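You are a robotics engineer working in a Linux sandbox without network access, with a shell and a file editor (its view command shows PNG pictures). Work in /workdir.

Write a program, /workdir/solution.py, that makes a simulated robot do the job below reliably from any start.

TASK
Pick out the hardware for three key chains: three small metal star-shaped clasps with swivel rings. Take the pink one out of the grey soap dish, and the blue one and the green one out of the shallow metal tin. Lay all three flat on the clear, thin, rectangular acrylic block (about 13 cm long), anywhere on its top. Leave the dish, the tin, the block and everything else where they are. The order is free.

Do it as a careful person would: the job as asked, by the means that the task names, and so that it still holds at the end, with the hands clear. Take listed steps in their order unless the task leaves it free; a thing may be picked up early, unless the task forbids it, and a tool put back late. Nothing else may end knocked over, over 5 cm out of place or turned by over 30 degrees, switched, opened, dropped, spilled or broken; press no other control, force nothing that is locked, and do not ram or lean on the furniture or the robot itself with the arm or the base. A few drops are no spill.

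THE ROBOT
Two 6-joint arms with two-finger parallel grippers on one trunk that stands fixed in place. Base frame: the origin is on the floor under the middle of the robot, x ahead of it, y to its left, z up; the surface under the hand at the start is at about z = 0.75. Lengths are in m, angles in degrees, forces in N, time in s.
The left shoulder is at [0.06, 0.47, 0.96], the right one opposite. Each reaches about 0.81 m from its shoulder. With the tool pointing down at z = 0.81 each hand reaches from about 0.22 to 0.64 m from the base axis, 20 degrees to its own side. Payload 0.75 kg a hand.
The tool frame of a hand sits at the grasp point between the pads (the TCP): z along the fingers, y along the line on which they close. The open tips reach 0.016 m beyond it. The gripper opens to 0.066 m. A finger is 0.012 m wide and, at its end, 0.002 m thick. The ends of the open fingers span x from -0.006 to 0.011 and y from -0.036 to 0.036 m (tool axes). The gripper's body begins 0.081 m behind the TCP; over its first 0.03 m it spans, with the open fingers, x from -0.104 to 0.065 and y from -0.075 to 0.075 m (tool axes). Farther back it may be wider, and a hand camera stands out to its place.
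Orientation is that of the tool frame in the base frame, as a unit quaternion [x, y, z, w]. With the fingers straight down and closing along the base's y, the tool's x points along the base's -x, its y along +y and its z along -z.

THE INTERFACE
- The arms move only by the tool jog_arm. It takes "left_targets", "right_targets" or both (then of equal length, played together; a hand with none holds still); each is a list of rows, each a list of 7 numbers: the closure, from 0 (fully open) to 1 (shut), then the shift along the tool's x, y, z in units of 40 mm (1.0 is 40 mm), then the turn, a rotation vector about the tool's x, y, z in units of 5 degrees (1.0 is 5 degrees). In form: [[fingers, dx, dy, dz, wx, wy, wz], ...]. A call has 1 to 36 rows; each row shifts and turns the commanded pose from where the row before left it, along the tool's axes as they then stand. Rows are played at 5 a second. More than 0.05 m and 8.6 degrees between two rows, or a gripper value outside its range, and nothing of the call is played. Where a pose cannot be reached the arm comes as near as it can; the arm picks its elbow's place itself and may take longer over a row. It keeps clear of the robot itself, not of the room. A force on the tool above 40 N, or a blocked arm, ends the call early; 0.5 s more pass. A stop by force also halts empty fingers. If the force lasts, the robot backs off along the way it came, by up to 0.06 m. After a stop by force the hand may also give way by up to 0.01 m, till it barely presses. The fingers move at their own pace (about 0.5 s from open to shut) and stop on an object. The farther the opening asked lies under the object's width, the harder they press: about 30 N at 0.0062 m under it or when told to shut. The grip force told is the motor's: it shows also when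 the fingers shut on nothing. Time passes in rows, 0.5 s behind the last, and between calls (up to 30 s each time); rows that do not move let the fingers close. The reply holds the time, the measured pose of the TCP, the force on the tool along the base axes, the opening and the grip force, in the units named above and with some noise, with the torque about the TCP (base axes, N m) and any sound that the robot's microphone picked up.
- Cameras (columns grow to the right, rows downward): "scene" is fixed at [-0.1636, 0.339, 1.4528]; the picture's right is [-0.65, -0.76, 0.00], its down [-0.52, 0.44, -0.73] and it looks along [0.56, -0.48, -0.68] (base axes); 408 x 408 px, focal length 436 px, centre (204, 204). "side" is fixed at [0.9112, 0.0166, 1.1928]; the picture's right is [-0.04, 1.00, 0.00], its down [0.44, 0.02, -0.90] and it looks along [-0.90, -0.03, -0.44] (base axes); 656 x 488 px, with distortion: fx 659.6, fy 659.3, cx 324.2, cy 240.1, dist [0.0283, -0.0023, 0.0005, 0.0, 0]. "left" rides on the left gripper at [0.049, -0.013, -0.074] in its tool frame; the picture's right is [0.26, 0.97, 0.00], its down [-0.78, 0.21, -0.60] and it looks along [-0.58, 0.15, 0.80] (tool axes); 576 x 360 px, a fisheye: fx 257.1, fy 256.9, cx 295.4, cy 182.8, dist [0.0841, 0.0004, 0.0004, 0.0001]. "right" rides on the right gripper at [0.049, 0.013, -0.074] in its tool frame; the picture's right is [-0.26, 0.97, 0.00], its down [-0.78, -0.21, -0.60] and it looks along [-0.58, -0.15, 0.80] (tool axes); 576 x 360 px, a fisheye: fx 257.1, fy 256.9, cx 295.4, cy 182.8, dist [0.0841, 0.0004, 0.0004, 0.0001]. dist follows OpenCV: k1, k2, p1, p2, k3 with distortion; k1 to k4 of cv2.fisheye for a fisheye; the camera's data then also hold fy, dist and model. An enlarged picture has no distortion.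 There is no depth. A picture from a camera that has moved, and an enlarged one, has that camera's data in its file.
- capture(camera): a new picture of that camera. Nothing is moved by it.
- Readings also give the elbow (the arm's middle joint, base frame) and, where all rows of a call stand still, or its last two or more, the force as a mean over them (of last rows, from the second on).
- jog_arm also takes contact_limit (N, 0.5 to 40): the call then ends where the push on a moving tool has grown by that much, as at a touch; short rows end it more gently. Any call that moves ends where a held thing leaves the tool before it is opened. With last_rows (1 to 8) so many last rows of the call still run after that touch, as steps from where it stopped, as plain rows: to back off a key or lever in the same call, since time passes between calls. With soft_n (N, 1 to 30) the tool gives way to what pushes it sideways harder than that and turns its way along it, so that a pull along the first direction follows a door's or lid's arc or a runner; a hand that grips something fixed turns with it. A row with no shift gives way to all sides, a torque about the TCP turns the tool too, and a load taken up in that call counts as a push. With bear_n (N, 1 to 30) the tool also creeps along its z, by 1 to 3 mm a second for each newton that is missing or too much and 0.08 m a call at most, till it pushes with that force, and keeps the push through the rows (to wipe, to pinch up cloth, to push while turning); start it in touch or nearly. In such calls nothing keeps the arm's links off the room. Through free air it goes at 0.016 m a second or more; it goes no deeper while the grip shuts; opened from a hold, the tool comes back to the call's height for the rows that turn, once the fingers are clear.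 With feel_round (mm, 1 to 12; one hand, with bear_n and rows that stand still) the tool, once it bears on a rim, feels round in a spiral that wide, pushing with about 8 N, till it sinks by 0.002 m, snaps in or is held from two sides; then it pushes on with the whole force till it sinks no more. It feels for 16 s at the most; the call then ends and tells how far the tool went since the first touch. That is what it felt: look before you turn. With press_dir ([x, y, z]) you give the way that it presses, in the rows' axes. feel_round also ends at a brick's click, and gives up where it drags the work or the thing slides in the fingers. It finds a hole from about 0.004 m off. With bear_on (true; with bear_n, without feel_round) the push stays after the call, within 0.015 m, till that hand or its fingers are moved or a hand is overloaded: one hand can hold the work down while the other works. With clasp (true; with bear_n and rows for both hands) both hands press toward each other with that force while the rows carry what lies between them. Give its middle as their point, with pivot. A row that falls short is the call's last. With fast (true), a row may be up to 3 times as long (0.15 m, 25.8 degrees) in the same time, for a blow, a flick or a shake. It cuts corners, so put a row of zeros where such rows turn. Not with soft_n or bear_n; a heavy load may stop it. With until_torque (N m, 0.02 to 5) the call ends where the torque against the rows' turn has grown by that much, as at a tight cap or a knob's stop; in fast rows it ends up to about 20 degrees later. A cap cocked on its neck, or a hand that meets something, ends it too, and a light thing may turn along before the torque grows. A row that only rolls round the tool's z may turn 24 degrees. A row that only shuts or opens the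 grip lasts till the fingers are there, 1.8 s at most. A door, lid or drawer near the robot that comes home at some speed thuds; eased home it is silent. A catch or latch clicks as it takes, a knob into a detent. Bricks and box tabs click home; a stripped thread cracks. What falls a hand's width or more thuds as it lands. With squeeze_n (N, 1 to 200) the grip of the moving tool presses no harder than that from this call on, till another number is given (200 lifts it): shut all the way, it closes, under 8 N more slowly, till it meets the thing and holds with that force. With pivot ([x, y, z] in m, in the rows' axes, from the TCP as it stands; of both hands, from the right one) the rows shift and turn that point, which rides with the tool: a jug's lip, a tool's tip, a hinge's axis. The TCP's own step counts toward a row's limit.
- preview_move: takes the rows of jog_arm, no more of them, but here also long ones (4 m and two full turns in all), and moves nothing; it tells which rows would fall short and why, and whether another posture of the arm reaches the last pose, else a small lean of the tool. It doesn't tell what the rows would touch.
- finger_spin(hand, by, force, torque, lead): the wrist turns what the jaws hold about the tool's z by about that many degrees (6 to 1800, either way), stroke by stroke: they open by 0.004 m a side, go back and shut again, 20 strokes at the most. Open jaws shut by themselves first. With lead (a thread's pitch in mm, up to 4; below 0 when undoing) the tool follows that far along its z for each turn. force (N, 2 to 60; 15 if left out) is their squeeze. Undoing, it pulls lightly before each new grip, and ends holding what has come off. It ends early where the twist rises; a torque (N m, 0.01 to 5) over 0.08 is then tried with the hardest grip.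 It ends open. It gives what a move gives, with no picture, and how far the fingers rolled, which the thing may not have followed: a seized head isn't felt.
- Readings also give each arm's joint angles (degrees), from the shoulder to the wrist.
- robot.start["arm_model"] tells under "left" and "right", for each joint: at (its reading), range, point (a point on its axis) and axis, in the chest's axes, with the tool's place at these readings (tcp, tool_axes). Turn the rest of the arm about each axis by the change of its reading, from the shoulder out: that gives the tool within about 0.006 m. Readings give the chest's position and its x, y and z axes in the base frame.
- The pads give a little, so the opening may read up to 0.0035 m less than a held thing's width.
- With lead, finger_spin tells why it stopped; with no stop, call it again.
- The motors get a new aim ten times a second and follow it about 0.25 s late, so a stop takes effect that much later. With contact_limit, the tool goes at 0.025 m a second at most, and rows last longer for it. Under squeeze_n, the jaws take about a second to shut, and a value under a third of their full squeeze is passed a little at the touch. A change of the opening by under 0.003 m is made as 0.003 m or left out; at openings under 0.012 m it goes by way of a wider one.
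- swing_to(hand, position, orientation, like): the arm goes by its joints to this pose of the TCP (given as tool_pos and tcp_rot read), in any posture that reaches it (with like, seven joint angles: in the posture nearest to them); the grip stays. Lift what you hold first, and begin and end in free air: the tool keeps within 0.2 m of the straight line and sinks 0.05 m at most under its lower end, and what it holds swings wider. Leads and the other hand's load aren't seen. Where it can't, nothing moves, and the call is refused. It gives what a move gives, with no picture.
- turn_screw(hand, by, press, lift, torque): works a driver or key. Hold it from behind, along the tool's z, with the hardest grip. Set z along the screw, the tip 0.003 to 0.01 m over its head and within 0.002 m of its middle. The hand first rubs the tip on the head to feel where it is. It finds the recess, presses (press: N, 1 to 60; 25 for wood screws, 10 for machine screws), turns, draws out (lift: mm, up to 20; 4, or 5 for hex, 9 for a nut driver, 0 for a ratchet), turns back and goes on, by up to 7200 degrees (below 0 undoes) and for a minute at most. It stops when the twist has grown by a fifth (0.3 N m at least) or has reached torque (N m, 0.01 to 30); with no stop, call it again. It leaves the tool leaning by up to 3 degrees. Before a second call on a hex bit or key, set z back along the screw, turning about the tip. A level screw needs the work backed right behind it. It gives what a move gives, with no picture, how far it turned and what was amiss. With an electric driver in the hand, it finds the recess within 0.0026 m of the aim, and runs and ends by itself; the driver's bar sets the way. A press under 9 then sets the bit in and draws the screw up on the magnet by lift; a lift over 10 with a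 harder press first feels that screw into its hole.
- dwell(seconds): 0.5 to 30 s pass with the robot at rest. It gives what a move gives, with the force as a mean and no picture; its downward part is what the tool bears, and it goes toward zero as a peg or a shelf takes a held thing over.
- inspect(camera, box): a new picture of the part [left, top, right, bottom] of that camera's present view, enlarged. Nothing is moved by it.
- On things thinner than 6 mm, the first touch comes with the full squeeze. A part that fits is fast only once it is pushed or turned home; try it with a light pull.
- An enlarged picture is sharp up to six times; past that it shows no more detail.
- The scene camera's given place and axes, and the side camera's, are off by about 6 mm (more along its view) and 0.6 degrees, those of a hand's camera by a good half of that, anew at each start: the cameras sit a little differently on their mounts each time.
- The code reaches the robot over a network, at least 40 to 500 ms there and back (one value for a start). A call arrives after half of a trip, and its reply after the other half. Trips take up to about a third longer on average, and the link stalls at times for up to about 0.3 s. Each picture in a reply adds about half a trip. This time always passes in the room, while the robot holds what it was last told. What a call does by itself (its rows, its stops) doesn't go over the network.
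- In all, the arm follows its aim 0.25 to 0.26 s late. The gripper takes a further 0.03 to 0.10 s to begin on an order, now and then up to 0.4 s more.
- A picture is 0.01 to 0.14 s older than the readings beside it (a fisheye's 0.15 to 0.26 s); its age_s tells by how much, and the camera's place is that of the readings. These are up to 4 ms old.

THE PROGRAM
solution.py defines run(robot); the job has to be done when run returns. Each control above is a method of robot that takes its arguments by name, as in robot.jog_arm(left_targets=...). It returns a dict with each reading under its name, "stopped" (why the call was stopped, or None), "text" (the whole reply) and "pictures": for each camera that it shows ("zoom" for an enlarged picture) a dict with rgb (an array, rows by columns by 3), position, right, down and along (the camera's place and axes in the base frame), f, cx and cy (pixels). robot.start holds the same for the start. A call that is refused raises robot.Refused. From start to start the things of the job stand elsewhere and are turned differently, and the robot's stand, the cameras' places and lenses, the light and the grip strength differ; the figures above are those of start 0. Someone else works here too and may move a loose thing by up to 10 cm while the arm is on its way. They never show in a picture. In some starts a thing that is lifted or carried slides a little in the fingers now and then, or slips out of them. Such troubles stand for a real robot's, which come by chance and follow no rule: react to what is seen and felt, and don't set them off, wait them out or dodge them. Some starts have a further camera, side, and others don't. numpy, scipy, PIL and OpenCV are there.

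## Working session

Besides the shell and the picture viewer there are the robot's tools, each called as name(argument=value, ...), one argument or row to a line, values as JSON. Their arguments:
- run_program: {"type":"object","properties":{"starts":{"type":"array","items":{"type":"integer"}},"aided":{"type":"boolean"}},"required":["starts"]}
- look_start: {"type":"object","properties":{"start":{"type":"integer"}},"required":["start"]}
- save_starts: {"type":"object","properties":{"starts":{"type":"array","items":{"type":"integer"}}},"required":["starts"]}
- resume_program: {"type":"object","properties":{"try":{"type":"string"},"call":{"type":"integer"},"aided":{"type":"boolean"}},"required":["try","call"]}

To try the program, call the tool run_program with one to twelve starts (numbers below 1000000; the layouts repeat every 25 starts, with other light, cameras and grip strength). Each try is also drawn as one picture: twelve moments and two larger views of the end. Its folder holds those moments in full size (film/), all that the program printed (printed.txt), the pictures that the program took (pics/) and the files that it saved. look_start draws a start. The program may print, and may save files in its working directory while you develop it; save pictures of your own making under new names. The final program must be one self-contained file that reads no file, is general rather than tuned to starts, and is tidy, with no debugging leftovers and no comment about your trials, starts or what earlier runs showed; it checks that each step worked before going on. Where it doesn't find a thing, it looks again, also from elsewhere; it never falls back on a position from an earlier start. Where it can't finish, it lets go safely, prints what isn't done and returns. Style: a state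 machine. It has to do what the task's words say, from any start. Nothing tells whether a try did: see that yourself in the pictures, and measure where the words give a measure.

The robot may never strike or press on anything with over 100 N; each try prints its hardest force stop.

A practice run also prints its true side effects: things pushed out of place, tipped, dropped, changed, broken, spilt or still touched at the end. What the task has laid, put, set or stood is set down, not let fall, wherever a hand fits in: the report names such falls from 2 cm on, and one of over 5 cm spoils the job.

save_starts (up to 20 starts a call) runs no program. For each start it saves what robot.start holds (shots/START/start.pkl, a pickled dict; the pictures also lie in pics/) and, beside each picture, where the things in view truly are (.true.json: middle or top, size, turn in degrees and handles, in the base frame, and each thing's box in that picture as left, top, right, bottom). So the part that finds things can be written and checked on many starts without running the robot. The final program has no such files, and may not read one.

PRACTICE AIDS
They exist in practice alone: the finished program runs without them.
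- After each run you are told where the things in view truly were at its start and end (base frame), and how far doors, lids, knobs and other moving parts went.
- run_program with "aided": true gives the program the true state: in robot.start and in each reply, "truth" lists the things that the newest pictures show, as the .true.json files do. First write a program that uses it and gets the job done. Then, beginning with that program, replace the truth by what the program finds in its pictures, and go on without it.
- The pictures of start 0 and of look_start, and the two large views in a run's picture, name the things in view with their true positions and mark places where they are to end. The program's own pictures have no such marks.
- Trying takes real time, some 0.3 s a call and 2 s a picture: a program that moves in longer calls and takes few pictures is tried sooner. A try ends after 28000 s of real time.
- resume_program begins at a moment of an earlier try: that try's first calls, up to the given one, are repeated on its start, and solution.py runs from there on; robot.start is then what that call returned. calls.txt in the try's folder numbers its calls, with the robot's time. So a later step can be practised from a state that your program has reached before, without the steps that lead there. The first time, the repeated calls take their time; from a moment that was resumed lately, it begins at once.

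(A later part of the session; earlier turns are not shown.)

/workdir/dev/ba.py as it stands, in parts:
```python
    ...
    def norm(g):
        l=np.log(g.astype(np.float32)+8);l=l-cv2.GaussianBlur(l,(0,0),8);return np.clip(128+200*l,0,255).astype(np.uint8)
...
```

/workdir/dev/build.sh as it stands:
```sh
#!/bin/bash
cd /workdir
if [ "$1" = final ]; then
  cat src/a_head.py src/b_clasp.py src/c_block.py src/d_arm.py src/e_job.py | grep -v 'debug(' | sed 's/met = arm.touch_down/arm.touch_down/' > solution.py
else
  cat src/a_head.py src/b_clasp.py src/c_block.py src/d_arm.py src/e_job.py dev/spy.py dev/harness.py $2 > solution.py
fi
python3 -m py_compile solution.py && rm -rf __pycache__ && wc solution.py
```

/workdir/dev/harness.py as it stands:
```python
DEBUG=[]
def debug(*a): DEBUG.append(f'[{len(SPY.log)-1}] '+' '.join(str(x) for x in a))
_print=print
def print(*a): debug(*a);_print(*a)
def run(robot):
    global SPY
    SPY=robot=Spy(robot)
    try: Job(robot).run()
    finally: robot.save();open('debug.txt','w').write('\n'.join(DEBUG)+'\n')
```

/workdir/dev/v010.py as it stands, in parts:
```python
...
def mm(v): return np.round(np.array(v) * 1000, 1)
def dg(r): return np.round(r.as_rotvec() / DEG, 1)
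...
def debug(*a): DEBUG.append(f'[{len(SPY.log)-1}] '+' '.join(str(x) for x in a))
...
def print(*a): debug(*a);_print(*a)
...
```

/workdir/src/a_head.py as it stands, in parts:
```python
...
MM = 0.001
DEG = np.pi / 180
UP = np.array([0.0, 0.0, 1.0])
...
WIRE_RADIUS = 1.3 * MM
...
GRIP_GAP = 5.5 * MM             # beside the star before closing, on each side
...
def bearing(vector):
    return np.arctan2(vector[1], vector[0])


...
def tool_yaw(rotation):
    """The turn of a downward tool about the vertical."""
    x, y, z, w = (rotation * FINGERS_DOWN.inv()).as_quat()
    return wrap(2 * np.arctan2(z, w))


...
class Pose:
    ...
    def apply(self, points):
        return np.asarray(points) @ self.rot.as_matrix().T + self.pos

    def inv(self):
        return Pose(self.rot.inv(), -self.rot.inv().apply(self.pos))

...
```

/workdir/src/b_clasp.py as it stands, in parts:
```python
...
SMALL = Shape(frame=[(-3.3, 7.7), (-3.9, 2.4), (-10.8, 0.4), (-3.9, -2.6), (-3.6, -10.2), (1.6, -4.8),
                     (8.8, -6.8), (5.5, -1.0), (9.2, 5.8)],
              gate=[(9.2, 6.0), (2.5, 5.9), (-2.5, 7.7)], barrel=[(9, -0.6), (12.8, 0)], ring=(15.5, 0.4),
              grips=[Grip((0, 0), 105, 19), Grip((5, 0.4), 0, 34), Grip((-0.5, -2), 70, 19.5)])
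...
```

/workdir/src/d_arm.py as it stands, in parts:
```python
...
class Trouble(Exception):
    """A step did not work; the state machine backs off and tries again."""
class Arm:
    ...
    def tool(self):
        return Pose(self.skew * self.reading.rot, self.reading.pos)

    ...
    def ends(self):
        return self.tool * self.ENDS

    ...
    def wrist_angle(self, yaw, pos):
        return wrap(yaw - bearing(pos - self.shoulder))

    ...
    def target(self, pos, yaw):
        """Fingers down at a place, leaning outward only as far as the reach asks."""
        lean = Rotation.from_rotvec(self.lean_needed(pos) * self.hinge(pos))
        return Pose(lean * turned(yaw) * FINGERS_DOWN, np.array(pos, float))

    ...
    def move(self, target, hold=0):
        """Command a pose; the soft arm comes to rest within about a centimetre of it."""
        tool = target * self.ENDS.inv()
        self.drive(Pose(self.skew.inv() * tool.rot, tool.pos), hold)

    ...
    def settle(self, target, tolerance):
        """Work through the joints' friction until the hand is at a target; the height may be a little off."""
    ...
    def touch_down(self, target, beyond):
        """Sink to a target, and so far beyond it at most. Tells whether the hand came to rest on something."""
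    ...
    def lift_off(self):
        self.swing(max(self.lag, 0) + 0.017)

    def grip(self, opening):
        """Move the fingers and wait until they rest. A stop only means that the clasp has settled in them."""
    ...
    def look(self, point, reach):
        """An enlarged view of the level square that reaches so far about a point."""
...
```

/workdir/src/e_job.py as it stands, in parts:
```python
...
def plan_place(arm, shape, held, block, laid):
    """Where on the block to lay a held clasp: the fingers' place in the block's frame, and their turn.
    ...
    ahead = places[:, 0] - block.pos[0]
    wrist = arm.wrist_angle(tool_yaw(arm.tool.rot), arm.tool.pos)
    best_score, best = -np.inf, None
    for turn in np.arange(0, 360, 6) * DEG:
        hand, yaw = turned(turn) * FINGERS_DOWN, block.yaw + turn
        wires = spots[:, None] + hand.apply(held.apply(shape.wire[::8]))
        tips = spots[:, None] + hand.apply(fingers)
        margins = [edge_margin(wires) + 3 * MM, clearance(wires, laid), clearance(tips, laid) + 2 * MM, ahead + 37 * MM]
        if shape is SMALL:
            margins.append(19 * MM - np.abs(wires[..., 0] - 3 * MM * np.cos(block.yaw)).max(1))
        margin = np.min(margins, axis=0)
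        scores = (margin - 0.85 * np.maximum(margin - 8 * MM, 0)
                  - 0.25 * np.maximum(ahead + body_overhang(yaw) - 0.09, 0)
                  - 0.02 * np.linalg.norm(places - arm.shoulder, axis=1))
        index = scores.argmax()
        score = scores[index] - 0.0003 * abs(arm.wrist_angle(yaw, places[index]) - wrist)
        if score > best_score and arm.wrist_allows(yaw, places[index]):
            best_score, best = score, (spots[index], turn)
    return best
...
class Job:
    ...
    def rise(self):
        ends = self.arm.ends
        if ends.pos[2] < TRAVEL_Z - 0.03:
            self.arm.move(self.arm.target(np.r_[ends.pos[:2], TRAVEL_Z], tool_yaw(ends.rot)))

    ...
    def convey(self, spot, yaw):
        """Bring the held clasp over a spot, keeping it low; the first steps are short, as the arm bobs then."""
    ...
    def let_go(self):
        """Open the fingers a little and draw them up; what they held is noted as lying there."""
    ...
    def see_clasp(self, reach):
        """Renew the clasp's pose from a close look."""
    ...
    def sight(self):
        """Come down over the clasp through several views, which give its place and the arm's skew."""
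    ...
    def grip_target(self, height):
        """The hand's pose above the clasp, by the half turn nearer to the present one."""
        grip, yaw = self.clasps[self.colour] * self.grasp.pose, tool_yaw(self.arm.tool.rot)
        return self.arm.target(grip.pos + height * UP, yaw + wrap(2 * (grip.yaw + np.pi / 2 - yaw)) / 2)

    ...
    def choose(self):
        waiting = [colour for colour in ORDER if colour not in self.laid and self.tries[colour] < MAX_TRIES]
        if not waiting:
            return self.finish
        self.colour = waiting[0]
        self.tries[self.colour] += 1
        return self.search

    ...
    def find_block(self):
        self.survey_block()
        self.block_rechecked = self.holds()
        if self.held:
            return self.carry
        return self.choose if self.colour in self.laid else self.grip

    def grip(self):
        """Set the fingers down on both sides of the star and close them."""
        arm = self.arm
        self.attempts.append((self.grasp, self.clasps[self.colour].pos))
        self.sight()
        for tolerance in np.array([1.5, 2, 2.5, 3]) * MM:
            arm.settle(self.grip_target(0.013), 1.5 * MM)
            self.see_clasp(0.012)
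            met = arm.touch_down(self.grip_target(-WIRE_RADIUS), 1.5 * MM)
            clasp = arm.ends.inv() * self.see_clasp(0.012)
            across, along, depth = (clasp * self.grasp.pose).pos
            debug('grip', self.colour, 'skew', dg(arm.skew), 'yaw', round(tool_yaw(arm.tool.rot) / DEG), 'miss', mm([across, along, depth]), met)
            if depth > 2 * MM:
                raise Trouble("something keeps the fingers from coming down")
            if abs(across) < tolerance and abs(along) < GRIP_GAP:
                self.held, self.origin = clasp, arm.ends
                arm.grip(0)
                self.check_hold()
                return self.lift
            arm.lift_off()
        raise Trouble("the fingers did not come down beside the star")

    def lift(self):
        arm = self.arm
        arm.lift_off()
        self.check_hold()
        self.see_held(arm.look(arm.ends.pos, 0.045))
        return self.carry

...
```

View /workdir/dev/a.png

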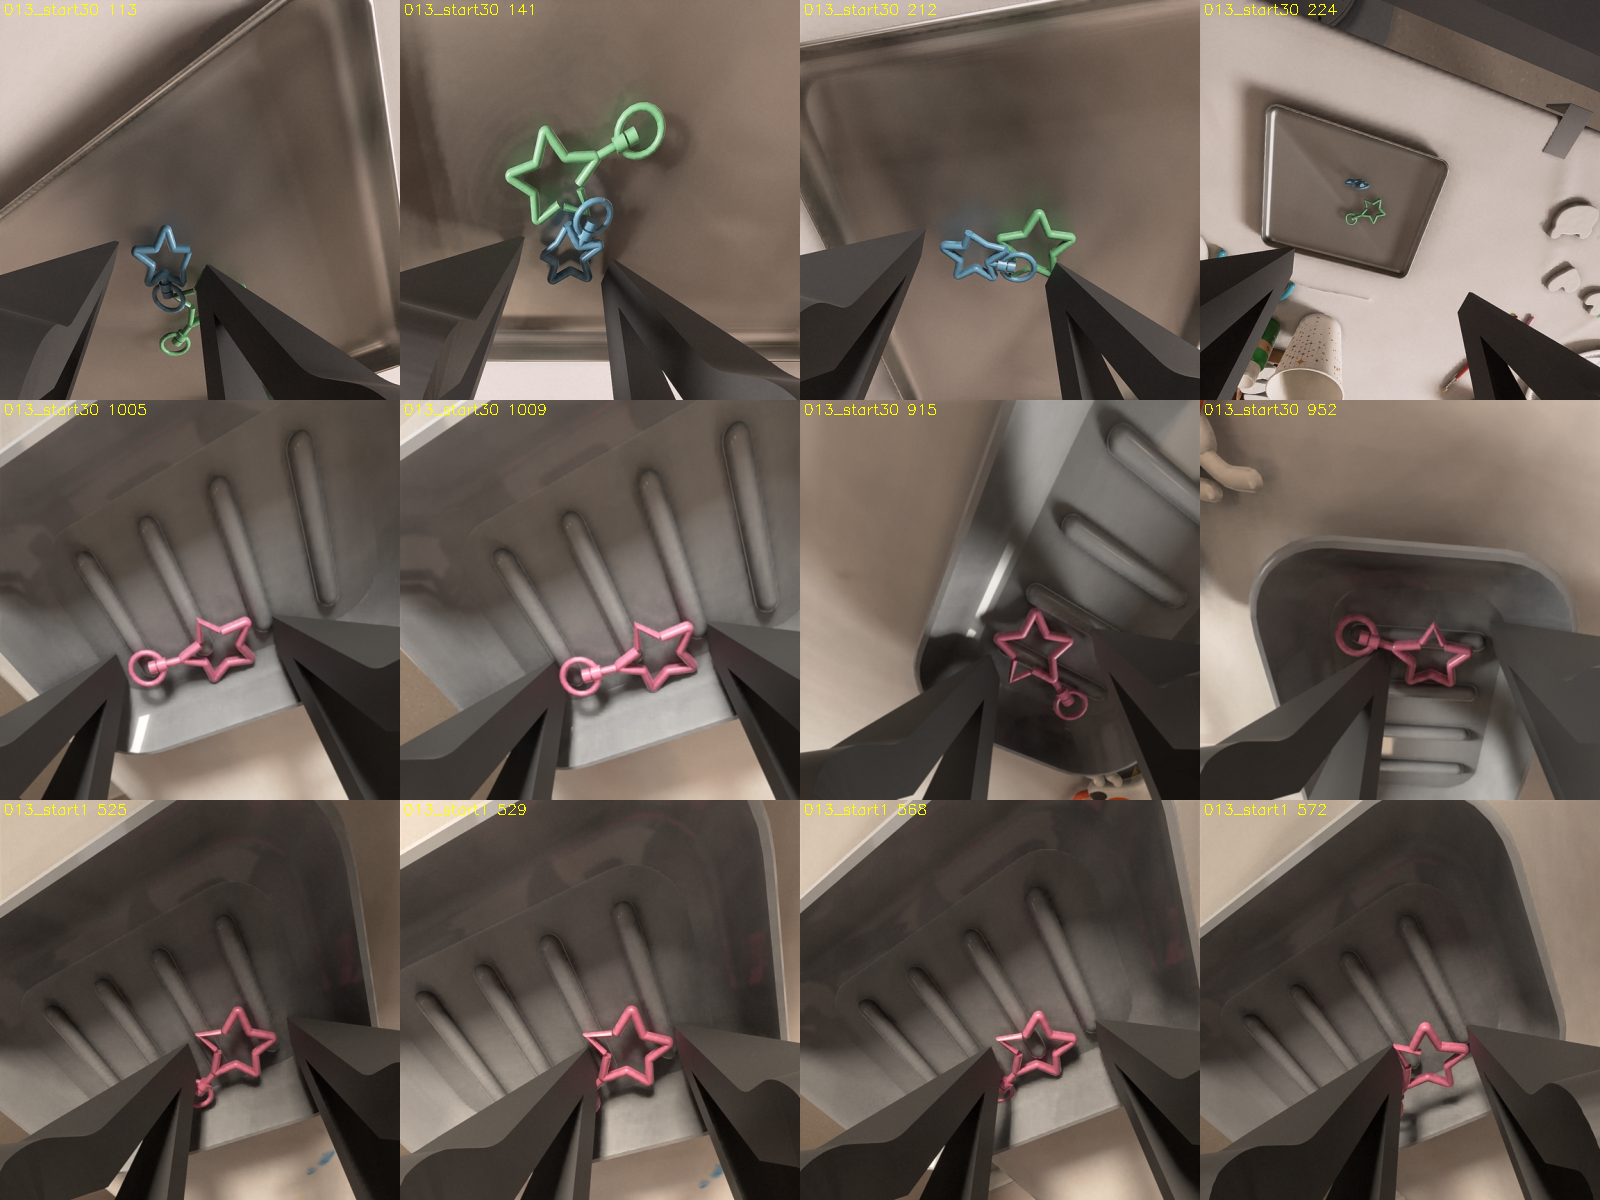

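```bash
cd /workdir; cat > dev/rib.py <<'E'

_Job=Job
class Job(_Job):
    def choose(s):
        s.colour='pink';return s.search
    def find_block(s):
        arm=s.arm;c=s.clasps['pink']
        lift=SPY.start['left_tool_pos'][0]!=0.3633
        spot=c.pos+np.array([0,0.033,0])
        arm.grip(0.030)
        arm.move(arm.target(spot+0.04*UP,0))
        arm.settle(arm.target(spot+0.013*UP,0),0.001)
        met=arm.touch_down(arm.target(spot-0.003*UP,0),0.003)
        arm.look(spot,0.05)
        arm.grip(0);print('met',met,'depth',mm(arm.ends.pos-spot),'width',arm.width,'lift',lift)
        if lift:
            e=arm.ends
            arm.lift_off();arm.look(spot,0.05);print(mm(arm.ends.pos-e.pos),[t for t in SPY.truth if t['name']=='soap dish'])
            arm.touch_down(e,0.003)
        arm.grip(0.032);arm.lift_off();s.rise()
E
dev/build.sh dev dev/rib.py
```

```text
 1092  5987 51781 solution.py
```

run_program(
  starts=[0,1],
  aided=true,
)

```text
start 0: the program ran to its end; ended at 68 s after 50 calls; force stops 0; side effects: none; picture: runs/014_start0/film.png
truly, at the start (base frame, m): star key clasp middle [0.338, -0.219, 0.761], turned -95.0 degrees; acrylic block top [0.301, -0.06, 0.759], turned -87.0 degrees; star key clasp middle [0.371, 0.146, 0.756], turned -90.0 degrees; star key clasp middle [0.37, 0.196, 0.756], turned -90.0 degrees; green clasp gate middle [0.363, 0.187, 0.756], turned to -0.0 degrees (shut 0.0, open 28.0); green swivel ring middle [0.383, 0.173, 0.756], turned to 0.0 degrees (shut 0.0, open 360.0); blue swivel ring middle [0.377, 0.158, 0.756], turned to -0.0 degrees (shut 0.0, open 360.0); small baking tin middle [0.37, 0.17, 0.757], turned -90.0 degrees; blue clasp gate middle [0.365, 0.151, 0.756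], turned to -0.0 degrees (shut 0.0, open 28.0); bottle cap middle [0.562, 0.096, 0.841], turned -43.0 degrees; paper cup middle [0.552, 0.168, 0.806], turned -90.0 degrees; thick paintbrush middle [0.481, -0.033, 0.845], turned 124.0 degrees; soap dish middle [0.34, -0.22, 0.762], turned 0.0 degrees; pink swivel ring middle [0.348, -0.242, 0.761], turned to 2.8 degrees (shut 0.0, open 360.0); thin paintbrush middle [0.485, -0.007, 0.826], turned 154.0 degrees; medium paintbrush middle [0.487, -0.018, 0.832], turned 127.0 degrees
truly, at the end (base frame, m): star key clasp middle [0.338, -0.222, 0.761], turned -92.0 degrees; acrylic block top [0.301, -0.06, 0.759], turned -87.0 degrees; star key clasp middle [0.371, 0.146, 0.756], turned -90.0 degrees; star key clasp middle [0.37, 0.196, 0.756], turned -90.0 degrees; pink clasp gate middle [0.33, -0.231, 0.762], turned to -0.0 degrees (shut 0.0, open 28.0); soap dish middle [0.34, -0.22, 0.762], turned 0.0 degrees; pink swivel ring middle [0.349, -0.245, 0.761], turned to 2.8 degrees (shut 0.0, open 360.0); clay cat charm middle [0.41, -0.14, 0.757], turned -90.0 degrees; unpainted bear middle [0.321, 0.41, 0.754], turned -75.0 degrees; yellow swivel ring middle [0.405, -0.117, 0.752], turned to -0.0 degrees (shut -100.0, open 100.0); thick paintbrush middle [0.481, -0.033, 0.845], turned 124.0 degrees; unpainted bear middle [0.301, 0.48, 0.754], turned -110.0 degrees; bear key charm middle [0.396, -0.067, 0.754], turned -90.0 degrees; acrylic block middle [0.301, -0.06, 0.754], turned -87.0 degrees; unpainted heart middle [0.384, 0.45, 0.754], turned -80.0 degrees; medium paintbrush middle [0.487, -0.018, 0.832], turned 127.0 degrees
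truly, parts that move: green clasp gate turns from 0 (shut) to 28 (open) degrees: -0 at the start, -0 to -0 on the way, -0 at the end; green swivel ring turns from 0 (shut) to 360 (open) degrees: 0 at the start, 0 to 0 on the way, 0 at the end; blue swivel ring turns from 0 (shut) to 360 (open) degrees: -0 at the start, -0 to -0 on the way, -0 at the end; blue clasp gate turns from 0 (shut) to 28 (open) degrees: -0 at the start, -0 to -0 on the way, -0 at the end; pink swivel ring turns from 0 (shut) to 360 (open) degrees: 2.8 at the start, 2.8 to 2.8 on the way, 2.8 at the end; yellow swivel ring turns from -100 (shut) to 100 (open) degrees: -0 at the start, -0 to -0 on the way, -0 at the end; pink clasp gate turns from 0 (shut) to 28 (open) degrees: -0 at the start, -0 to -0 on the way, -0 at the end; charm clasp turns from 0 (shut) to 360 (open) degrees: 0 at the start, 0 to 0 on the way, 0 at the end
met True depth [ 1.  -0.4 -4.3] width 0.025 lift False

start 1: the program ran to its end; ended at 82 s after 54 calls; force stops 0; side effects: none; picture: runs/014_start1/film.png
truly, at the start (base frame, m): star key clasp middle [0.338, -0.219, 0.761], turned -95.0 degrees; acrylic block top [0.303, -0.031, 0.759], turned -47.0 degrees; star key clasp middle [0.371, 0.146, 0.756], turned -90.0 degrees; star key clasp middle [0.37, 0.196, 0.756], turned -90.0 degrees; clay cat charm middle [0.41, -0.14, 0.757], turned -90.0 degrees; pink clasp gate middle [0.33, -0.226, 0.762], turned to -0.0 degrees (shut 0.0, open 28.0); thick paintbrush middle [0.481, -0.033, 0.845], turned 124.0 degrees; soap dish middle [0.34, -0.22, 0.762], turned 0.0 degrees; pink swivel ring middle [0.348, -0.242, 0.761], turned to 2.8 degrees (shut 0.0, open 360.0); charm clasp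 middle [0.407, -0.137, 0.752], turned to 0.0 degrees (shut 0.0, open 360.0); yellow swivel ring middle [0.405, -0.117, 0.752], turned to -0.0 degrees (shut -100.0, open 100.0); green clasp gate middle [0.363, 0.187, 0.756], turned to -0.0 degrees (shut 0.0, open 28.0); green swivel ring middle [0.383, 0.173, 0.756], turned to 0.0 degrees (shut 0.0, open 360.0); small baking tin middle [0.37, 0.17, 0.757], turned -90.0 degrees; blue swivel ring middle [0.377, 0.158, 0.756], turned to -0.0 degrees (shut 0.0, open 360.0); medium paintbrush middle [0.487, -0.018, 0.832], turned 127.0 degrees
truly, at the end (base frame, m): star key clasp middle [0.336, -0.223, 0.761], turned -93.0 degrees; acrylic block top [0.303, -0.031, 0.759], turned -47.0 degrees; star key clasp middle [0.371, 0.146, 0.756], turned -90.0 degrees; star key clasp middle [0.37, 0.196, 0.756], turned -90.0 degrees; pink clasp gate middle [0.329, -0.231, 0.762], turned to -0.0 degrees (shut 0.0, open 28.0); soap dish middle [0.338, -0.222, 0.762], turned 0.0 degrees; pink swivel ring middle [0.347, -0.246, 0.761], turned to 2.8 degrees (shut 0.0, open 360.0); clay cat charm middle [0.41, -0.14, 0.757], turned -90.0 degrees; charm clasp middle [0.407, -0.137, 0.752], turned to 0.0 degrees (shut 0.0, open 360.0); unpainted bear middle [0.321, 0.41, 0.754], turned -75.0 degrees; yellow swivel ring middle [0.405, -0.117, 0.752], turned to -0.0 degrees (shut -100.0, open 100.0); thick paintbrush middle [0.481, -0.033, 0.845], turned 124.0 degrees; bear key charm middle [0.396, -0.067, 0.754], turned -90.0 degrees; unpainted bear middle [0.301, 0.48, 0.754], turned -110.0 degrees; unpainted heart middle [0.384, 0.45, 0.754], turned -80.0 degrees; medium paintbrush middle [0.487, -0.018, 0.832], turned 127.0 degrees
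truly, parts that move: pink clasp gate turns from 0 (shut) to 28 (open) degrees: -0 at the start, -0 to -0 on the way, -0 at the end; pink swivel ring turns from 0 (shut) to 360 (open) degrees: 2.8 at the start, 2.8 to 2.8 on the way, 2.8 at the end; charm clasp turns from 0 (shut) to 360 (open) degrees: 0 at the start, 0 to 0 on the way, 0 at the end; yellow swivel ring turns from -100 (shut) to 100 (open) degrees: -0 at the start, -0 to -0 on the way, -0 at the end; green clasp gate turns from 0 (shut) to 28 (open) degrees: -0 at the start, -0 to -0 on the way, -0 at the end; green swivel ring turns from 0 (shut) to 360 (open) degrees: 0 at the start, 0 to 0 on the way, 0 at the end; blue swivel ring turns from 0 (shut) to 360 (open) degrees: -0 at the start, -0 to -0 on the way, -0 at the end; case snap tab turns from 0 (shut) to 25 (open) degrees: -0 at the start, -0 to -0 on the way, -0 at the end
met True depth [ 0.1  2.9 -3.9] width 0.0186 lift True
[2.5 3.  9.1] [{'name': 'soap dish', 'centre': [0.339, -0.221, 0.763], 'size': [0.125, 0.09, 0.024], 'yaw': -1.0, 'tilt': 2, 'foot_top_z': [0.75, 0.776]}]
```

```bash
cd /workdir; python3 - <<'E'
p='src/e_job.py';s=open(p).read()
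old=s[s.index("    def grip(self):"):s.index("    def lift(self):")]
new='''    def seat(self):
        """Set the fingers down on both sides of the star.

        Where they find no floor, as between the dish's ribs, they are brought to rest
        level with the clasp, so that they cannot close on what it lies on.
        """
        arm, beyond = self.arm, 1.5 * MM
        self.attempts.append((self.grasp, self.clasps[self.colour].pos))
        self.sight()
        for tolerance in np.array([1.5, 2, 2.5, 3, 3]) * MM:
            arm.settle(self.grip_target(0.013), 1.5 * MM)
            self.see_clasp(0.012)
            grounded = arm.touch_down(self.grip_target(-WIRE_RADIUS), beyond)
            across, along, depth = (arm.ends.inv() * self.see_clasp(0.012) * self.grasp.pose).pos
            debug('grip', self.colour, 'skew', dg(arm.skew), 'yaw', round(tool_yaw(arm.tool.rot) / DEG), 'miss', mm([across, along, depth]), grounded)
            if depth > 2 * MM:
                raise Trouble("something keeps the fingers from coming down")
            if not grounded and depth < -1.8 * MM:
                beyond = -MM
            elif abs(across) < tolerance and abs(along) < GRIP_GAP:
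                return self.grip
            arm.lift_off()
        raise Trouble("the fingers did not come down beside the star")

    def grip(self):
        arm = self.arm
        self.held, self.origin = arm.ends.inv() * self.clasps[self.colour], arm.ends
        arm.grip(0)
        if not 0.62 * self.grasp.width < arm.width < self.grasp.width + 2 * MM:
            debug('  width', arm.width)
            self.let_go()
            raise Trouble("the fingers did not close on the clasp alone")
        return self.lift

'''
s=s.replace(old,new)
s=s.replace("self.laid else self.grip\n","self.laid else self.seat\n")
s=s.replace('''        self.colour = waiting[0]
''','''        self.colour = min(waiting, key=lambda colour: self.tries[colour] // 3)     # a hard one waits for the others
''')
s=s.replace('''        if shape is SMALL:
            margins.append(19 * MM - np.abs(wires[..., 0] - 3 * MM * np.cos(block.yaw)).max(1))
''','''        off_middle = np.abs(wires[..., 0] - 3 * MM * np.cos(block.yaw))
        if shape is SMALL:
            margins.append(19 * MM - off_middle.max(1))
        elif "blue" not in laid:
            margins.append(off_middle.min(1) - 12 * MM)
''')
open(p,'w').write(s)
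p='dev/build.sh';s=open(p).read()
s=s.replace(" | sed 's/met = arm.touch_down/arm.touch_down/'","")
open(p,'w').write(s)
E
cat > dev/slip.py <<'E'

COUNT=dict(blue=2,green=3,pink=3)
_Job=Job
class Job(_Job):
    def __init__(s,robot):
        super().__init__(robot);s.todo=dict(COUNT);s.rng=np.random.default_rng(int(abs(robot.start['left_tool_pos'][0])*1e4)+SEED)
    def lift(s):
        nxt=super().lift()
        if s.todo[s.colour]<=0: return nxt
        s.todo[s.colour]-=1;s.tries[s.colour]=0;arm=s.arm
        spot,turn=plan_place(arm,s.shape,s.held,s.block,s.laid)
        share=s.rng.uniform(0.15,0.6) if s.todo[s.colour] else s.rng.uniform(0.6,1)
        begin=arm.ends.pos;goal=s.block.apply(spot);pos=begin+share*(goal-begin)
        w=np.interp(share,[0,1],[arm.wrist_angle(tool_yaw(arm.tool.rot),begin),arm.wrist_angle(s.block.yaw+turn,goal)])
        s.convey(pos,bearing(pos-arm.shoulder)+w)
        s.clasps[s.colour],s.held=arm.ends*s.held,None
        arm.grip(arm.width+0.01)
        debug('dropped',s.colour,round(share,2),[(t['centre'],t['tilt']) for t in SPY.truth if t['name']=='star key clasp' and np.linalg.norm(np.subtract(t['centre'],pos)[:2])<.03])
        return s.choose
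SEED=0
E
dev/build.sh dev dev/slip.py
```

```text
 1107  6096 52770 solution.py
```

run_program(
  starts=[26,33,35,2],
  aided=true,
)

```text
start 26: the program ran to its end; ended at 831 s after 588 calls; force stops 0; side effects: clasp blue tipped; clasp green tipped; picture: runs/015_start26/film.png
truly, at the start (base frame, m): star key clasp middle [0.338, -0.219, 0.761], turned -95.0 degrees; acrylic block top [0.303, -0.031, 0.759], turned -47.0 degrees; star key clasp middle [0.371, 0.146, 0.756], turned -90.0 degrees; star key clasp middle [0.37, 0.196, 0.756], turned -90.0 degrees; green swivel ring middle [0.383, 0.173, 0.756], turned to 0.0 degrees (shut 0.0, open 360.0); blue swivel ring middle [0.377, 0.158, 0.756], turned to -0.0 degrees (shut 0.0, open 360.0); small baking tin middle [0.37, 0.17, 0.757], turned -90.0 degrees; thick paintbrush middle [0.481, -0.033, 0.845], turned 124.0 degrees; bottle cap middle [0.562, 0.096, 0.841], turned -43.0 degrees; medium paintbrush middle [0.487, -0.017, 0.832], turned 127.0 degrees; paper cup middle [0.552, 0.168, 0.806], turned -90.0 degrees; thin paintbrush middle [0.485, -0.006, 0.826], turned 154.0 degrees; paper rinse cup middle [0.469, -0.008, 0.806], turned -90.0 degrees; case snap tab middle [0.52, -0.052, 0.817], turned to -0.0 degrees (shut 0.0, open 25.0); bear key charm middle [0.396, -0.067, 0.754], turned -90.0 degrees; clay cat charm middle [0.41, -0.14, 0.757], turned -90.0 degrees
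truly, at the end (base frame, m): star key clasp middle [0.317, -0.056, 0.761], turned -42.0 degrees; acrylic block top [0.3, -0.032, 0.759], turned -47.0 degrees; star key clasp middle [0.304, -0.035, 0.761], turned 2.0 degrees; star key clasp middle [0.314, 0.079, 0.762], turned -93.0 degrees; unpainted bear middle [0.321, 0.41, 0.754], turned -75.0 degrees; unpainted bear middle [0.301, 0.48, 0.754], turned -110.0 degrees; unpainted heart middle [0.384, 0.45, 0.754], turned -80.0 degrees; soap dish middle [0.339, -0.234, 0.762], turned -4.0 degrees; unpainted heart middle [0.399, 0.516, 0.754], turned -125.0 degrees; acrylic clay roller middle [0.36, 0.593, 0.762], turned -87.0 degrees; silicone clay shaper middle [0.51, 0.455, 0.753], turned 7.0 degrees; small baking tin middle [0.379, 0.162, 0.757], turned -90.0 degrees; varnish brush middle [0.54, 0.41, 0.754], turned -10.0 degrees; ink pad lid middle [0.568, -0.39, 0.763], turned to -0.0 degrees (shut 0.0, open 170.0); clay cat charm middle [0.41, -0.14, 0.757], turned -90.0 degrees; ink pad middle [0.57, -0.39, 0.755], turned -82.0 degrees
truly, parts that move: green swivel ring turns from 0 (shut) to 360 (open) degrees: 0 at the start, -11.9 to 0 on the way, -11.9 at the end; blue swivel ring turns from 0 (shut) to 360 (open) degrees: -0 at the start, -0.1 to 1.7 on the way, 1.7 at the end; case snap tab turns from 0 (shut) to 25 (open) degrees: -0 at the start, -0 to -0 on the way, -0 at the end; pink swivel ring turns from 0 (shut) to 360 (open) degrees: 2.8 at the start, -9.6 to 2.8 on the way, -0.4 at the end; pink clasp gate turns from 0 (shut) to 28 (open) degrees: -0 at the start, -0 to -0 on the way, -0 at the end; green clasp gate turns from 0 (shut) to 28 (open) degrees: -0 at the start, -0 to -0 on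 the way, -0 at the end; blue clasp gate turns from 0 (shut) to 28 (open) degrees: -0 at the start, -0 to 3.6 on the way, -0 at the end; pliers handle turns from 0 (shut) to 34 (open) degrees: -0 at the start, -0 to -0 on the way, -0 at the end
search, blue clasp: the clasp is not where it was
seat, green clasp: the clasp is not where it was
seat, green clasp: the clasp is not where it was
seat, green clasp: the clasp did not keep still
seat, pink clasp: the clasp is not where it was
seat, pink clasp: the fingers have met something
seat, pink clasp: the fingers have met something
seat, green clasp: the clasp is not where it was
seat, green clasp: the clasp is not where it was
seat, green clasp: the clasp did not keep still
seat, green clasp: the clasp is not where it was
seat, green clasp: something keeps the fingers from coming down
seat, green clasp: the clasp did not keep still
Not on the block: green

start 33: the program ran to its end; ended at 954 s after 807 calls; force stops 0; side effects: clasp blue tipped; clasp green tipped; baking tin was pushed out of place; picture: runs/015_start33/film.png
truly, at the start (base frame, m): star key clasp middle [0.388, -0.269, 0.761], turned -95.0 degrees; acrylic block top [0.359, -0.029, 0.759], turned -5.0 degrees; star key clasp middle [0.421, 0.096, 0.756], turned -90.0 degrees; star key clasp middle [0.42, 0.146, 0.756], turned -90.0 degrees; green clasp gate middle [0.413, 0.137, 0.756], turned to -0.0 degrees (shut 0.0, open 28.0); green swivel ring middle [0.433, 0.123, 0.756], turned to 0.0 degrees (shut 0.0, open 360.0); small baking tin middle [0.42, 0.12, 0.757], turned -90.0 degrees; blue swivel ring middle [0.427, 0.108, 0.756], turned to -0.0 degrees (shut 0.0, open 360.0); unpainted bear middle [0.371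, 0.36, 0.754], turned -75.0 degrees; paper cup middle [0.602, 0.118, 0.806], turned -90.0 degrees; thick paintbrush middle [0.531, -0.083, 0.845], turned 124.0 degrees; bottle cap middle [0.612, 0.046, 0.841], turned -43.0 degrees; acrylic block middle [0.359, -0.029, 0.754], turned -5.0 degrees; soap dish middle [0.39, -0.27, 0.762], turned 0.0 degrees; bear key charm middle [0.446, -0.117, 0.754], turned -90.0 degrees; medium paintbrush middle [0.537, -0.067, 0.832], turned 127.0 degrees
truly, at the end (base frame, m): star key clasp middle [0.351, -0.037, 0.761], turned 158.0 degrees; acrylic block top [0.36, -0.025, 0.759], turned -5.0 degrees; star key clasp middle [0.378, -0.017, 0.761], turned 67.0 degrees; star key clasp middle [0.345, -0.009, 0.761], turned -107.0 degrees; unpainted bear middle [0.371, 0.36, 0.754], turned -75.0 degrees; unpainted bear middle [0.351, 0.43, 0.754], turned -110.0 degrees; soap dish middle [0.394, -0.264, 0.762], turned 3.0 degrees; unpainted heart middle [0.434, 0.4, 0.754], turned -80.0 degrees; unpainted heart middle [0.449, 0.466, 0.754], turned -125.0 degrees; acrylic clay roller middle [0.41, 0.543, 0.762], turned -87.0 degrees; clay cat charm middle [0.46, -0.19, 0.757], turned -90.0 degrees; yellow swivel ring middle [0.455, -0.167, 0.752], turned to -0.0 degrees (shut -100.0, open 100.0); varnish brush middle [0.59, 0.36, 0.754], turned -10.0 degrees; soft clay lump middle [0.405, 0.66, 0.767]; bear key charm middle [0.446, -0.117, 0.754], turned -90.0 degrees; glazed work tile middle [0.405, 0.66, 0.753], turned -86.0 degrees
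truly, parts that move: green clasp gate turns from 0 (shut) to 28 (open) degrees: -0 at the start, -0 to 28 on the way, -0 at the end; green swivel ring turns from 0 (shut) to 360 (open) degrees: 0 at the start, -9.5 to 61.4 on the way, -9.5 at the end; blue swivel ring turns from 0 (shut) to 360 (open) degrees: -0 at the start, -0.2 to 0.8 on the way, -0.2 at the end; pink swivel ring turns from 0 (shut) to 360 (open) degrees: 2.8 at the start, -4.7 to 5.5 on the way, 4.3 at the end; yellow swivel ring turns from -100 (shut) to 100 (open) degrees: -0 at the start, -0 to -0 on the way, -0 at the end; pink clasp gate turns from 0 (shut) to 28 (open) degrees: -0 at the start, -0 to 28 on the way, -0 at the end; charm clasp turns from 0 (shut) to 360 (open) degrees: 0 at the start, 0 to 0 on the way, 0 at the end; blue clasp gate turns from 0 (shut) to 28 (open) degrees: -0 at the start, -0 to 3 on the way, -0 at the end
grip, green clasp: the fingers did not close on the clasp alone
seat, green clasp: something keeps the fingers from coming down
grip, green clasp: the fingers did not close on the clasp alone
lift, pink clasp: the clasp is not in the fingers
lift, pink clasp: the clasp is not in the fingers
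seat, pink clasp: something keeps the fingers from coming down
seat, green clasp: something keeps the fingers from coming down
seat, green clasp: something keeps the fingers from coming down
seat, green clasp: something keeps the fingers from coming down
seat, pink clasp: something keeps the fingers from coming down
seat, green clasp: something keeps the fingers from coming down
seat, green clasp: something keeps the fingers from coming down
All three clasps lie on the block.

start 35: the program ran to its end; ended at 1025 s after 778 calls; force stops 0; side effects: clasp pink tipped; picture: runs/015_start35/film.png
truly, at the start (base frame, m): star key clasp middle [0.338, -0.219, 0.761], turned -95.0 degrees; acrylic block top [0.303, -0.079, 0.759], turned 93.0 degrees; star key clasp middle [0.371, 0.146, 0.756], turned -90.0 degrees; star key clasp middle [0.37, 0.196, 0.756], turned -90.0 degrees; thick paintbrush middle [0.481, -0.033, 0.845], turned 124.0 degrees; medium paintbrush middle [0.487, -0.018, 0.832], turned 127.0 degrees; blue swivel ring middle [0.377, 0.158, 0.756], turned to -0.0 degrees (shut 0.0, open 360.0); green clasp gate middle [0.363, 0.187, 0.756], turned to -0.0 degrees (shut 0.0, open 28.0); small baking tin middle [0.37, 0.17, 0.757], turned -90.0 degrees; green swivel ring middle [0.383, 0.173, 0.756], turned to 0.0 degrees (shut 0.0, open 360.0); thin paintbrush middle [0.485, -0.007, 0.826], turned 154.0 degrees; paper rinse cup middle [0.469, -0.009, 0.806], turned -90.0 degrees; acrylic block middle [0.303, -0.079, 0.754], turned 93.0 degrees; clay cat charm middle [0.41, -0.14, 0.757], turned -90.0 degrees; bear key charm middle [0.396, -0.067, 0.754], turned -90.0 degrees; case snap tab middle [0.52, -0.052, 0.817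], turned to -0.0 degrees (shut 0.0, open 25.0)
truly, at the end (base frame, m): star key clasp middle [0.297, -0.121, 0.761], turned 11.0 degrees; acrylic block top [0.302, -0.08, 0.759], turned 95.0 degrees; star key clasp middle [0.288, -0.074, 0.761], turned 106.0 degrees; star key clasp middle [0.311, -0.085, 0.761], turned -98.0 degrees; unpainted bear middle [0.321, 0.41, 0.754], turned -75.0 degrees; unpainted bear middle [0.301, 0.48, 0.754], turned -110.0 degrees; unpainted heart middle [0.384, 0.45, 0.754], turned -80.0 degrees; soap dish middle [0.34, -0.212, 0.762], turned 0.0 degrees; unpainted heart middle [0.399, 0.515, 0.754], turned -125.0 degrees; acrylic clay roller middle [0.36, 0.593, 0.762], turned -87.0 degrees; small baking tin middle [0.378, 0.165, 0.757], turned -90.0 degrees; silicone clay shaper middle [0.51, 0.455, 0.753], turned 7.0 degrees; pink swivel ring middle [0.321, -0.128, 0.761], turned to 7.7 degrees (shut 0.0, open 360.0); varnish brush middle [0.54, 0.41, 0.754], turned -10.0 degrees; ink pad lid middle [0.568, -0.39, 0.763], turned to -0.0 degrees (shut 0.0, open 170.0); clay cat charm middle [0.41, -0.14, 0.757], turned -90.0 degrees
truly, parts that move: blue swivel ring turns from 0 (shut) to 360 (open) degrees: -0 at the start, -5.1 to 3.2 on the way, 3.2 at the end; green clasp gate turns from 0 (shut) to 28 (open) degrees: -0 at the start, -0 to -0 on the way, -0 at the end; green swivel ring turns from 0 (shut) to 360 (open) degrees: 0 at the start, -7.4 to 0 on the way, -5.2 at the end; case snap tab turns from 0 (shut) to 25 (open) degrees: -0 at the start, -0 to -0 on the way, -0 at the end; yellow swivel ring turns from -100 (shut) to 100 (open) degrees: -0 at the start, -0 to -0 on the way, -0 at the end; pink swivel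 ring turns from 0 (shut) to 360 (open) degrees: 2.8 at the start, -12.7 to 8 on the way, 7.7 at the end; pink clasp gate turns from 0 (shut) to 28 (open) degrees: -0 at the start, -0 to 23.5 on the way, -0 at the end; blue clasp gate turns from 0 (shut) to 28 (open) degrees: -0 at the start, -0 to 4.5 on the way, -0 at the end
seat, blue clasp: something keeps the fingers from coming down
seat, green clasp: something keeps the fingers from coming down
lift, pink clasp: the clasp is not in the fingers
seat, pink clasp: the fingers have met something
seat, pink clasp: the clasp is not where it was
seat, pink clasp: the fingers have met something
seat, pink clasp: the clasp is not where it was
seat, pink clasp: something keeps the fingers from coming down
seat, pink clasp: the fingers have met something
seat, pink clasp: the fingers have met something
seat, blue clasp: something keeps the fingers from coming down
All three clasps lie on the block.

start 2: the program ran to its end; ended at 792 s after 640 calls; force stops 0; side effects: clasp pink tipped; picture: runs/015_start2/film.png
truly, at the start (base frame, m): star key clasp middle [0.338, -0.219, 0.761], turned -95.0 degrees; acrylic block top [0.295, -0.004, 0.759], turned 11.0 degrees; star key clasp middle [0.371, 0.146, 0.756], turned -90.0 degrees; star key clasp middle [0.37, 0.196, 0.756], turned -90.0 degrees; green swivel ring middle [0.383, 0.173, 0.756], turned to 0.0 degrees (shut 0.0, open 360.0); blue swivel ring middle [0.377, 0.158, 0.756], turned to -0.0 degrees (shut 0.0, open 360.0); small baking tin middle [0.37, 0.17, 0.757], turned -90.0 degrees; thick paintbrush middle [0.481, -0.033, 0.845], turned 124.0 degrees; bottle cap middle [0.562, 0.096, 0.841], turned -43.0 degrees;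 paper cup middle [0.552, 0.168, 0.806], turned -90.0 degrees; medium paintbrush middle [0.487, -0.017, 0.832], turned 127.0 degrees; thin paintbrush middle [0.485, -0.006, 0.826], turned 154.0 degrees; paper rinse cup middle [0.469, -0.008, 0.806], turned -90.0 degrees; crumpled tissue middle [0.493, 0.061, 0.757]; paint bottle middle [0.562, 0.096, 0.796], turned -43.0 degrees; bear key charm middle [0.396, -0.067, 0.754], turned -90.0 degrees
truly, at the end (base frame, m): star key clasp middle [0.33, 0.016, 0.761], turned -9.0 degrees; acrylic block top [0.297, 0.001, 0.759], turned 13.0 degrees; star key clasp middle [0.301, 0.004, 0.761], turned -54.0 degrees; star key clasp middle [0.269, -0.003, 0.761], turned -164.0 degrees; unpainted bear middle [0.321, 0.41, 0.754], turned -75.0 degrees; unpainted bear middle [0.301, 0.48, 0.754], turned -110.0 degrees; unpainted heart middle [0.384, 0.45, 0.754], turned -80.0 degrees; soap dish middle [0.342, -0.219, 0.762], turned -1.0 degrees; unpainted heart middle [0.399, 0.516, 0.754], turned -125.0 degrees; acrylic clay roller middle [0.36, 0.593, 0.762], turned -87.0 degrees; silicone clay shaper middle [0.51, 0.455, 0.753], turned 7.0 degrees; small baking tin middle [0.377, 0.167, 0.757], turned -91.0 degrees; varnish brush middle [0.54, 0.41, 0.754], turned -10.0 degrees; clay cat charm middle [0.411, -0.14, 0.757], turned -90.0 degrees; charm clasp middle [0.407, -0.137, 0.752], turned to 0.0 degrees (shut 0.0, open 360.0); ink pad lid middle [0.568, -0.39, 0.763], turned to -0.0 degrees (shut 0.0, open 170.0)
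truly, parts that move: green swivel ring turns from 0 (shut) to 360 (open) degrees: 0 at the start, -0.5 to 8.1 on the way, 3.2 at the end; blue swivel ring turns from 0 (shut) to 360 (open) degrees: -0 at the start, -2.3 to -0 on the way, -2.3 at the end; case snap tab turns from 0 (shut) to 25 (open) degrees: -0 at the start, -0 to -0 on the way, -0 at the end; yellow swivel ring turns from -100 (shut) to 100 (open) degrees: -0 at the start, -0 to -0 on the way, -0 at the end; pink swivel ring turns from 0 (shut) to 360 (open) degrees: 2.8 at the start, -9.8 to 29.3 on the way, -1.4 at the end; pink clasp gate turns from 0 (shut) to 28 (open) degrees: -0 at the start, -0 to 28 on the way, -0 at the end; green clasp gate turns from 0 (shut) to 28 (open) degrees: -0 at the start, -0 to -0 on the way, -0 at the end; blue clasp gate turns from 0 (shut) to 28 (open) degrees: -0 at the start, -0 to 3.2 on the way, -0 at the end
seat, green clasp: something keeps the fingers from coming down
seat, pink clasp: something keeps the fingers from coming down
seat, pink clasp: the clasp is not where it was
seat, pink clasp: the clasp is not where it was
seat, pink clasp: something keeps the fingers from coming down
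seat, pink clasp: something keeps the fingers from coming down
All three clasps lie on the block.
```

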